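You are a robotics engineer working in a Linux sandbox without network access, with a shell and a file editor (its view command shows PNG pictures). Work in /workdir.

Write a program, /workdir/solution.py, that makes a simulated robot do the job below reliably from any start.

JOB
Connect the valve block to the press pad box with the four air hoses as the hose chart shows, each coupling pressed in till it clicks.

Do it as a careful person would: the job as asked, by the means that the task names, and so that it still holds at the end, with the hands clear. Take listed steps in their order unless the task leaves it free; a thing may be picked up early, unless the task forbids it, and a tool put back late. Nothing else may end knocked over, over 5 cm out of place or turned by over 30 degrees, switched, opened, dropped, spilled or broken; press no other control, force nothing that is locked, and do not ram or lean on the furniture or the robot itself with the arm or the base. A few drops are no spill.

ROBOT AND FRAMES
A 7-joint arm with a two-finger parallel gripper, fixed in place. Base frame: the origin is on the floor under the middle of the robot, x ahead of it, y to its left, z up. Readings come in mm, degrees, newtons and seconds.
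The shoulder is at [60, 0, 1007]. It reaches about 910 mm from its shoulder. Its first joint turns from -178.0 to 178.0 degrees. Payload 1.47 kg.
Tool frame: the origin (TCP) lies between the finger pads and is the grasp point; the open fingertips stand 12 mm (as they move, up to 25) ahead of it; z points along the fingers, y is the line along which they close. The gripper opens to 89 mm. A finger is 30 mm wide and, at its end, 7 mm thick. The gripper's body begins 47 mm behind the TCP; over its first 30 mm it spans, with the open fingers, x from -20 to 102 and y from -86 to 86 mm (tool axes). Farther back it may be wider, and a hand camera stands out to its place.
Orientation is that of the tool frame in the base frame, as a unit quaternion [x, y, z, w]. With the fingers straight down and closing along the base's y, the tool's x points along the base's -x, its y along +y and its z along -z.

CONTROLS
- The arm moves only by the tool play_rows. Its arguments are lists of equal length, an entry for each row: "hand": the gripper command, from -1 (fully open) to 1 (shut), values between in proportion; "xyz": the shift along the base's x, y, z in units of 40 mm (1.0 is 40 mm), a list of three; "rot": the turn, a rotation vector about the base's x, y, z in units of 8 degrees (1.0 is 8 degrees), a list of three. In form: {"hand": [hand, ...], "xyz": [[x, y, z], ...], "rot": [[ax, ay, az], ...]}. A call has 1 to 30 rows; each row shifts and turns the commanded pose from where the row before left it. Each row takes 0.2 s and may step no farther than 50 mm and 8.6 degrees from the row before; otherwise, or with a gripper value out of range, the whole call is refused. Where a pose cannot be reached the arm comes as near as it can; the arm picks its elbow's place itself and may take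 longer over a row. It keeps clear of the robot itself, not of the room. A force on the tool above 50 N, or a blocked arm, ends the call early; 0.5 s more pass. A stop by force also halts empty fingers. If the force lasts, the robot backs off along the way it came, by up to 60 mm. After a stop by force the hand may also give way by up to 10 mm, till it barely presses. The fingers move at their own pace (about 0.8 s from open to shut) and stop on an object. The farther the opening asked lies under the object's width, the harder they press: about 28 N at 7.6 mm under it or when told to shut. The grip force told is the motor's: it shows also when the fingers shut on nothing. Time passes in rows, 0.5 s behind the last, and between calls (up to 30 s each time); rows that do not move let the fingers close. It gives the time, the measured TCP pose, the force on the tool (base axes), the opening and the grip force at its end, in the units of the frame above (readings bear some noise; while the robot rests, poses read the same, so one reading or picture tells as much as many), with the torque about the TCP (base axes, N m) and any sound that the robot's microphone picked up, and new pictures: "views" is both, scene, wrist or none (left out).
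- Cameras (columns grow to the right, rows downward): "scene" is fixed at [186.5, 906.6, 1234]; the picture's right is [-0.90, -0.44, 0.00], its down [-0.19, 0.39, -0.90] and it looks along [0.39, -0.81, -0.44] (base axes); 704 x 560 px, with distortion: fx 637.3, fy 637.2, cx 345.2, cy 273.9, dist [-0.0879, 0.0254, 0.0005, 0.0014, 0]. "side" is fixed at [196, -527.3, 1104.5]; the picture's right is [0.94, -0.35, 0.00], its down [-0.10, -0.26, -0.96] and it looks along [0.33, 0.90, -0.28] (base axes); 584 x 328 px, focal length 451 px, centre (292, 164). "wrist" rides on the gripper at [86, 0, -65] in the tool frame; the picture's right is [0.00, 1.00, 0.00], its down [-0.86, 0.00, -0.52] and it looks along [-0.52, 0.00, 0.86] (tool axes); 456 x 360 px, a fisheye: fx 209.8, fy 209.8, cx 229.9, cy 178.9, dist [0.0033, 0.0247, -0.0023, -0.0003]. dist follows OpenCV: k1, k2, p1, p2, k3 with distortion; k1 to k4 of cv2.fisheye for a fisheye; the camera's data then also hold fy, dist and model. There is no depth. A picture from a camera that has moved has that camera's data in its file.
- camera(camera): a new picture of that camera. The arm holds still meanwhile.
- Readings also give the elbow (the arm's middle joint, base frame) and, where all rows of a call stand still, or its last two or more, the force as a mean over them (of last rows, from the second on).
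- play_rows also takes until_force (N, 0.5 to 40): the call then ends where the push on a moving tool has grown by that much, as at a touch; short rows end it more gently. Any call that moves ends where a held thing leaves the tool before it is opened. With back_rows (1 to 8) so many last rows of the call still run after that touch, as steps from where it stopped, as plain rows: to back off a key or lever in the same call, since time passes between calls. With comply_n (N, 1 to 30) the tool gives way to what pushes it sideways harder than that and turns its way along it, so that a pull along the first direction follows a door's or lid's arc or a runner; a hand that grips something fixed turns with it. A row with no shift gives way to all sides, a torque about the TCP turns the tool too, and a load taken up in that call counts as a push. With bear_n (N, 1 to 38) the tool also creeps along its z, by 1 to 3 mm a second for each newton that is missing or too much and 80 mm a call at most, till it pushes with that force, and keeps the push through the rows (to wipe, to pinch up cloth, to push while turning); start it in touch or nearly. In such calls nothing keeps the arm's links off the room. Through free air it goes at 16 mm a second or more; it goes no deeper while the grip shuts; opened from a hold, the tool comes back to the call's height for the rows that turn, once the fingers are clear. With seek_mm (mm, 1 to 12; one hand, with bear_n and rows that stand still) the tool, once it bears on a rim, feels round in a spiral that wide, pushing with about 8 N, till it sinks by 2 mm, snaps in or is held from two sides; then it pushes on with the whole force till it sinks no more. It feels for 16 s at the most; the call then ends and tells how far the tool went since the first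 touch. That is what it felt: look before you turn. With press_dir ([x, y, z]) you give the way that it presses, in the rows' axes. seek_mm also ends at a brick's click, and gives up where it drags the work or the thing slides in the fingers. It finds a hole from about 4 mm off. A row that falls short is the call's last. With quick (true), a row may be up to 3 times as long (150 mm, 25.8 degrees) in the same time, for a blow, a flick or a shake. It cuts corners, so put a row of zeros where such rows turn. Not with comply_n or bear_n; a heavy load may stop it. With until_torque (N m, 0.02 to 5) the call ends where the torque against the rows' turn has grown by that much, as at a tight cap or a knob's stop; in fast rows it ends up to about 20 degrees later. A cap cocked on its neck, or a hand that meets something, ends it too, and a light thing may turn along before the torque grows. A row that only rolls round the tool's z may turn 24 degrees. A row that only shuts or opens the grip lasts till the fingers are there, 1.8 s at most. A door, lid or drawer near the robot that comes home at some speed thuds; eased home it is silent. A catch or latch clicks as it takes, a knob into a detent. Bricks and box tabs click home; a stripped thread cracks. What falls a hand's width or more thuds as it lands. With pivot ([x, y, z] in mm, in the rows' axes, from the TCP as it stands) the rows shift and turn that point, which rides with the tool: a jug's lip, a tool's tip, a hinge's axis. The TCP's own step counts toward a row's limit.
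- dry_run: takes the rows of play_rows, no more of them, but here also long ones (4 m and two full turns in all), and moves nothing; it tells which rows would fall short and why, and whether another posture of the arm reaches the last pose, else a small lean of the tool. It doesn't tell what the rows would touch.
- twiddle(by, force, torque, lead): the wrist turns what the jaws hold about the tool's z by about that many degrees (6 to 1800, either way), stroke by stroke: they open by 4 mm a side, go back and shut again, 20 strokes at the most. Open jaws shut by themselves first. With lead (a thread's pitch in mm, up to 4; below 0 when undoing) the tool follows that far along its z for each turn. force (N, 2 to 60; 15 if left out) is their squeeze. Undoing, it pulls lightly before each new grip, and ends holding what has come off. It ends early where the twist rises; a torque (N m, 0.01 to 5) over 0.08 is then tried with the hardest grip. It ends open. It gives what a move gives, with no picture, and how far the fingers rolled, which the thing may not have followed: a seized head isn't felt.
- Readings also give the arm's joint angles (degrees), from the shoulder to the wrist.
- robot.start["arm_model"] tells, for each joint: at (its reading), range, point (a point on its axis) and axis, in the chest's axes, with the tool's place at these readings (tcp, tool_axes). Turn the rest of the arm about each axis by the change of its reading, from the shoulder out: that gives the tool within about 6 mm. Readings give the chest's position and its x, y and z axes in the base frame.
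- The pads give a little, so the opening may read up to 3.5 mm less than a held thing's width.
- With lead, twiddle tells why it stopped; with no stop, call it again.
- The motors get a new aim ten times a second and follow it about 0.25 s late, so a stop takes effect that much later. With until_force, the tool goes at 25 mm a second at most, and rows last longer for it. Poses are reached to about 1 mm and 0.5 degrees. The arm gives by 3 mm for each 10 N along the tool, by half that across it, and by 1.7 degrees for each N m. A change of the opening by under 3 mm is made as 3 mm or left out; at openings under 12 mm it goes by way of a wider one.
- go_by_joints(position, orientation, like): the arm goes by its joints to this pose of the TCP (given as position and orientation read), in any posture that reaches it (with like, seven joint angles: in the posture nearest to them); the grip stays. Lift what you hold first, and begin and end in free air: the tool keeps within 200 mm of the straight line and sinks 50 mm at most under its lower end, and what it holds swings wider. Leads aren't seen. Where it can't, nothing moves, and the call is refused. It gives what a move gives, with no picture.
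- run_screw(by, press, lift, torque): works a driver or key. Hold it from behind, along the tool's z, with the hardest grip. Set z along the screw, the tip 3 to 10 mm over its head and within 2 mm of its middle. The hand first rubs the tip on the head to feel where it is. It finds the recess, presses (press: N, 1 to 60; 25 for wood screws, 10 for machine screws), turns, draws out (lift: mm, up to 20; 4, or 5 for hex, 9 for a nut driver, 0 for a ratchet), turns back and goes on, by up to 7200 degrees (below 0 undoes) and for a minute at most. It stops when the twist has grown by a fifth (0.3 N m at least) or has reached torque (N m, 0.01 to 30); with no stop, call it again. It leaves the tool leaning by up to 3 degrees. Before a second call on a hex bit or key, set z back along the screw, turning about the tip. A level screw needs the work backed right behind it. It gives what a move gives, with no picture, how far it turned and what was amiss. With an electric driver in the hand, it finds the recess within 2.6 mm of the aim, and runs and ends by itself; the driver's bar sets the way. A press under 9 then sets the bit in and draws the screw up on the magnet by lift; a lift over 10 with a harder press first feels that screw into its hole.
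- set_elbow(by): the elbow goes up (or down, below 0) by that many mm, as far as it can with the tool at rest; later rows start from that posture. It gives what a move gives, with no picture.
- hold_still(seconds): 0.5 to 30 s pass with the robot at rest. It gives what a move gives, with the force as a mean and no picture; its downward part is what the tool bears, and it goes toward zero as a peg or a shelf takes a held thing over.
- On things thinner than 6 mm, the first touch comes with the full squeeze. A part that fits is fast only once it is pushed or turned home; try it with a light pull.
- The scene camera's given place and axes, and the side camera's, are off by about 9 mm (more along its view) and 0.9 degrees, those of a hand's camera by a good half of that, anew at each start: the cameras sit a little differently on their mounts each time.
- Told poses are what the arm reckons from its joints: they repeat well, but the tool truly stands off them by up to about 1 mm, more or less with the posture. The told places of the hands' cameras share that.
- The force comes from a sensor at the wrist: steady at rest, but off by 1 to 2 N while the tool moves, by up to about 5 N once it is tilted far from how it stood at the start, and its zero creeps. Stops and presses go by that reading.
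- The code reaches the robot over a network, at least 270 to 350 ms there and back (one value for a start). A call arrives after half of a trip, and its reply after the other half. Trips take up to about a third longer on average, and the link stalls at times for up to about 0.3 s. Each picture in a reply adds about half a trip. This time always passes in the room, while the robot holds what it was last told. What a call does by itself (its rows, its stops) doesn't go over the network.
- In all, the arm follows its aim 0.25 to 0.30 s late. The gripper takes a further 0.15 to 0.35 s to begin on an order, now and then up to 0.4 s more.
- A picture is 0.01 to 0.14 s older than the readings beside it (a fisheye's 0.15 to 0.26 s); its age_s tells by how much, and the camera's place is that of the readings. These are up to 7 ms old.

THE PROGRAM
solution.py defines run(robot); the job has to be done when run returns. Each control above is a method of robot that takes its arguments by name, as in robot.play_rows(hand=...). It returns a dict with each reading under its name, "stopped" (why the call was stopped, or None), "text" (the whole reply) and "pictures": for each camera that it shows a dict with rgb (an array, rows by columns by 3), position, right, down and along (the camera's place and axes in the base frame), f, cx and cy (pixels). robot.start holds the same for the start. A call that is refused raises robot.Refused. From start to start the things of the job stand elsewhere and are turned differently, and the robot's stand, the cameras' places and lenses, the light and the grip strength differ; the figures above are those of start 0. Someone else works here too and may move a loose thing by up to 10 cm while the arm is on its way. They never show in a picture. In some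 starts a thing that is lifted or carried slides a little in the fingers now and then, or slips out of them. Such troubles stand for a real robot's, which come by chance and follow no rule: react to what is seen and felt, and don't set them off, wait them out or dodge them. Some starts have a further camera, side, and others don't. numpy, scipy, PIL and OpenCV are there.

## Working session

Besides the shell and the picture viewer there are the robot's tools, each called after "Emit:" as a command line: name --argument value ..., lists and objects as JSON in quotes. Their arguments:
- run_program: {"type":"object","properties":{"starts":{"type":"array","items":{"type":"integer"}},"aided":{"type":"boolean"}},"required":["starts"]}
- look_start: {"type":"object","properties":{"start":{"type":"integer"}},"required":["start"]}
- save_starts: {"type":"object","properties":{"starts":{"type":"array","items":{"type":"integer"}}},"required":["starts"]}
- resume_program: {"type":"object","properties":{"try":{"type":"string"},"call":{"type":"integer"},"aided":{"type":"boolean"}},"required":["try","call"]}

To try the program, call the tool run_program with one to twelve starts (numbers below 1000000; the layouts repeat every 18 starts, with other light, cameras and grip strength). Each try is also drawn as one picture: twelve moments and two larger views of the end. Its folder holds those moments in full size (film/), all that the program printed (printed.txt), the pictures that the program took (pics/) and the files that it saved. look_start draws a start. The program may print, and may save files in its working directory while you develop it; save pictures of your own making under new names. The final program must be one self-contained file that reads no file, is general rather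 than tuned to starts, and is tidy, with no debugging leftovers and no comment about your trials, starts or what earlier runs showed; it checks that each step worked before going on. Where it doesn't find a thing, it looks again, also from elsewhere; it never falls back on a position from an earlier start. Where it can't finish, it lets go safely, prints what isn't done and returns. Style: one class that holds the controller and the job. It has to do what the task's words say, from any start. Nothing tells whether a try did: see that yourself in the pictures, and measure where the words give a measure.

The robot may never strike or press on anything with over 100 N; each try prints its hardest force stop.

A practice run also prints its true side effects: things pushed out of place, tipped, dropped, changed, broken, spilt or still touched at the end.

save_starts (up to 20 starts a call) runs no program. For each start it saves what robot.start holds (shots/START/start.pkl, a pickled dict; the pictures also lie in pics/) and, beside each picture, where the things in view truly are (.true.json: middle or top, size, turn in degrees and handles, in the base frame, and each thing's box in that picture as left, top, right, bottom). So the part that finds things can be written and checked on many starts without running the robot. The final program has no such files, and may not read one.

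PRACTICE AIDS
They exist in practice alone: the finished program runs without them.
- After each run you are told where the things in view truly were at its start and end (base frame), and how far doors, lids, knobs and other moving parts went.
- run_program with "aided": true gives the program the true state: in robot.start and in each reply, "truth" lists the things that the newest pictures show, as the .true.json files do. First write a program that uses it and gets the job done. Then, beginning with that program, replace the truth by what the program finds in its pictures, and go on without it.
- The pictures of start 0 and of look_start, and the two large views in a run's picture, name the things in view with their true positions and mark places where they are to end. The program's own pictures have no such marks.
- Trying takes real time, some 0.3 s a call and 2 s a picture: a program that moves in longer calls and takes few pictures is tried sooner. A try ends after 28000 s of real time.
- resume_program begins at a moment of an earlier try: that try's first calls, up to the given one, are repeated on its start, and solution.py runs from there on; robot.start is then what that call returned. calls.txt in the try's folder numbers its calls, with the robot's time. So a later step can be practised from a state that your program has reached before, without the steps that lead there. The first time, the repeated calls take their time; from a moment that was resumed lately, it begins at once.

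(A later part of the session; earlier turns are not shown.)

View /workdir/v/a.png

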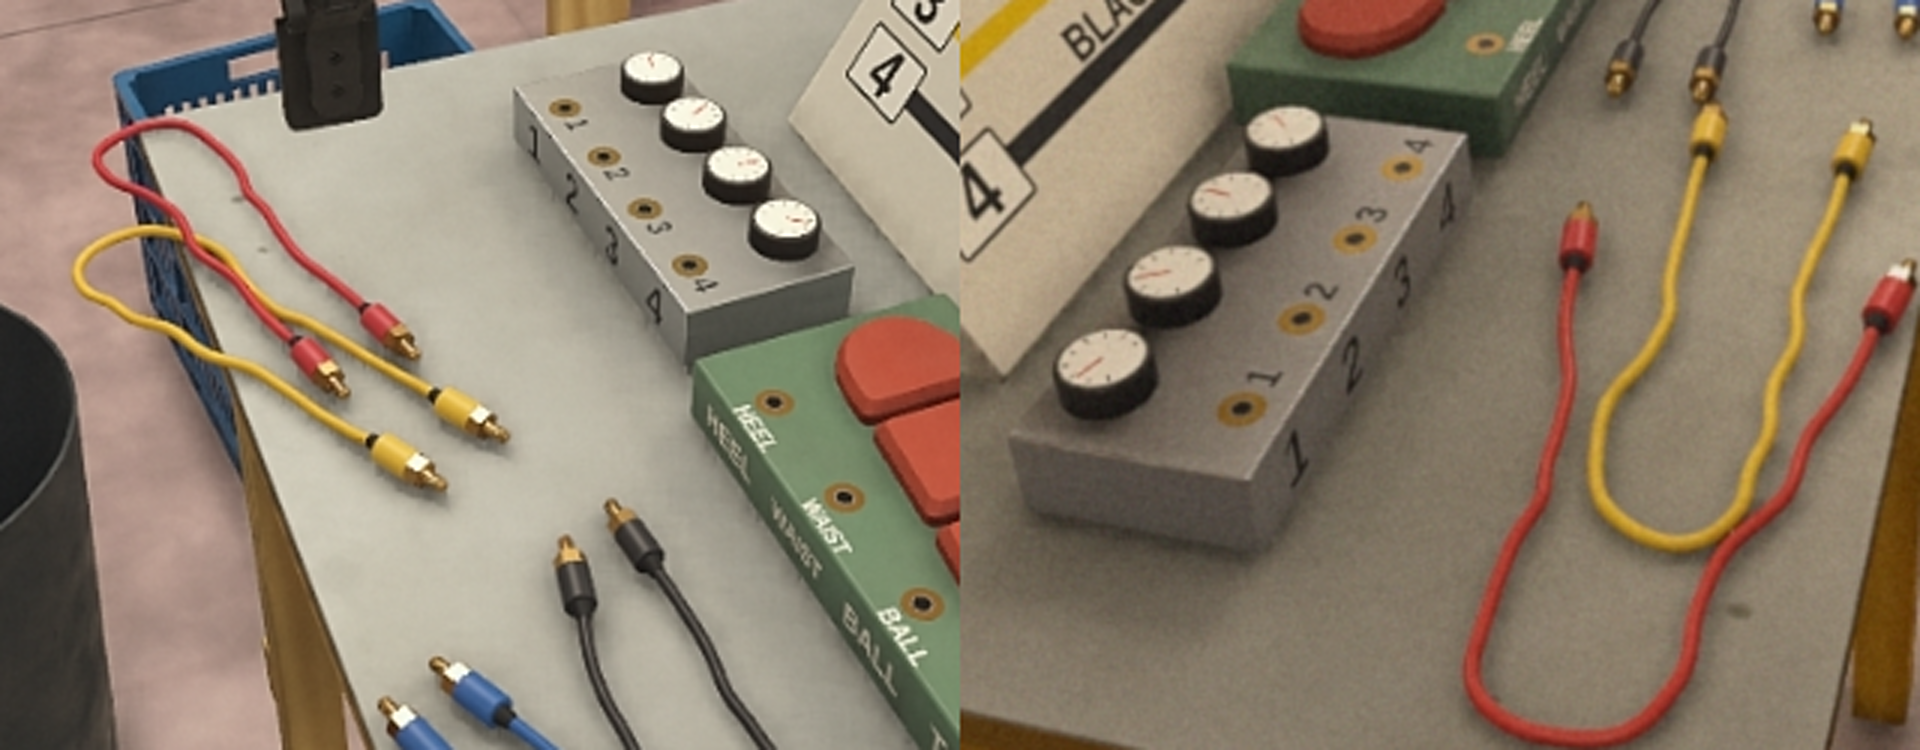

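```bash
cd /workdir; python3 -c "
import json
for i in range(18):
    seen=set()
    for c in ['scene','wrist','side']:
        t=json.load(open(f'shots/{i}/pics/000_{c}.true.json'))['things']
        for x in t:
            if 'coupling' not in x['name'] and 'hose' not in x['name'] and x['name'] not in seen:
                seen.add(x['name']); x.pop('box',None); print(i,x)
"
```

```text
3 {'name': 'press pad box', 'centre': [591.0, 292.0, 754.0], 'size': [300.0, 145.0, 52.0], 'yaw': -75.0, 'tilt': 0, 'foot_top_z': [728.0, 780.0]}
3 {'name': 'valve block', 'centre': [538.0, 573.0, 755.0], 'size': [230.0, 100.0, 54.0], 'yaw': -74.0, 'tilt': 0, 'foot_top_z': [728.0, 782.0]}
4 {'name': 'press pad box', 'centre': [720.0, 25.0, 749.0], 'size': [289.0, 139.0, 50.0], 'yaw': -86.0, 'tilt': 0, 'foot_top_z': [724.0, 774.0]}
4 {'name': 'valve block', 'centre': [689.0, 311.0, 750.0], 'size': [221.0, 96.0, 52.0], 'yaw': -85.0, 'tilt': 0, 'foot_top_z': [724.0, 776.0]}
5 {'name': 'press pad box', 'centre': [630.0, -21.0, 760.0], 'size': [295.0, 143.0, 51.0], 'yaw': -99.0, 'tilt': 0, 'foot_top_z': [734.0, 786.0]}
5 {'name': 'valve block', 'centre': [672.0, 278.0, 761.0], 'size': [226.0, 98.0, 53.0], 'yaw': -101.0, 'tilt': 0, 'foot_top_z': [734.0, 788.0]}
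6 {'name': 'press pad box', 'centre': [701.0, 65.0, 749.0], 'size': [288.0, 139.0, 50.0], 'yaw': -82.0, 'tilt': 0, 'foot_top_z': [724.0, 774.0]}
7 {'name': 'press pad box', 'centre': [659.0, 60.0, 754.0], 'size': [279.0, 135.0, 48.0], 'yaw': -85.0, 'tilt': 0, 'foot_top_z': [730.0, 778.0]}
7 {'name': 'valve block', 'centre': [635.0, 326.0, 755.0], 'size': [214.0, 93.0, 50.0], 'yaw': -82.0, 'tilt': 0, 'foot_top_z': [730.0, 780.0]}
9 {'name': 'valve block', 'centre': [629.0, 442.0, 750.0], 'size': [223.0, 97.0, 52.0], 'yaw': -77.0, 'tilt': 0, 'foot_top_z': [724.0, 776.0]}
11 {'name': 'press pad box', 'centre': [684.0, 29.0, 752.0], 'size': [298.0, 144.0, 52.0], 'yaw': -98.0, 'tilt': 0, 'foot_top_z': [726.0, 778.0]}
11 {'name': 'valve block', 'centre': [705.0, 324.0, 753.0], 'size': [228.0, 99.0, 54.0], 'yaw': -98.0, 'tilt': 0, 'foot_top_z': [726.0, 780.0]}
12 {'name': 'press pad box', 'centre': [710.0, 52.0, 761.0], 'size': [296.0, 143.0, 51.0], 'yaw': -93.0, 'tilt': 0, 'foot_top_z': [735.0, 786.0]}
13 {'name': 'valve block', 'centre': [715.0, 362.0, 754.0], 'size': [224.0, 97.0, 53.0], 'yaw': -99.0, 'tilt': 0, 'foot_top_z': [728.0, 781.0]}
14 {'name': 'press pad box', 'centre': [725.0, -124.0, 755.0], 'size': [279.0, 135.0, 48.0], 'yaw': -100.0, 'tilt': 0, 'foot_top_z': [731.0, 779.0]}
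15 {'name': 'press pad box', 'centre': [662.0, 224.0, 763.0], 'size': [292.0, 141.0, 51.0], 'yaw': -76.0, 'tilt': 0, 'foot_top_z': [738.0, 789.0]}
15 {'name': 'valve block', 'centre': [569.0, 508.0, 764.0], 'size': [224.0, 97.0, 53.0], 'yaw': -73.0, 'tilt': 0, 'foot_top_z': [738.0, 791.0]}
17 {'name': 'valve block', 'centre': [645.0, 93.0, 751.0], 'size': [223.0, 97.0, 52.0], 'yaw': -101.0, 'tilt': 0, 'foot_top_z': [725.0, 778.0]}
```

Emit:
look_start --start 4

```text
t: 0.0
position: [454.0, 91.0, 1027.0]
orientation: [0.0, 1.0, 0.0, 0.0]
force: [0.0, 0.0, 0.0]
torque: [0.0, 0.0, 0.0]
finger_gap: 88.7
gripper_force: 0.1
joint angles: [94.3, -41.5, -61.4, 119.6, -35.8, 84.6, -135.8]
elbow: [118.9, -171.0, 1242.9]
chest position: [0.1, -0.0, 1007.0]
chest axes: [[1.0, 0.0003, 0.0], [-0.0003, 1.0, 0.0], [0.0, 0.0, 1.0]]
pictures: runs/002_start4/pics/000_scene.png, runs/002_start4/pics/000_wrist.png, runs/002_start4/pics/000_side.png
```

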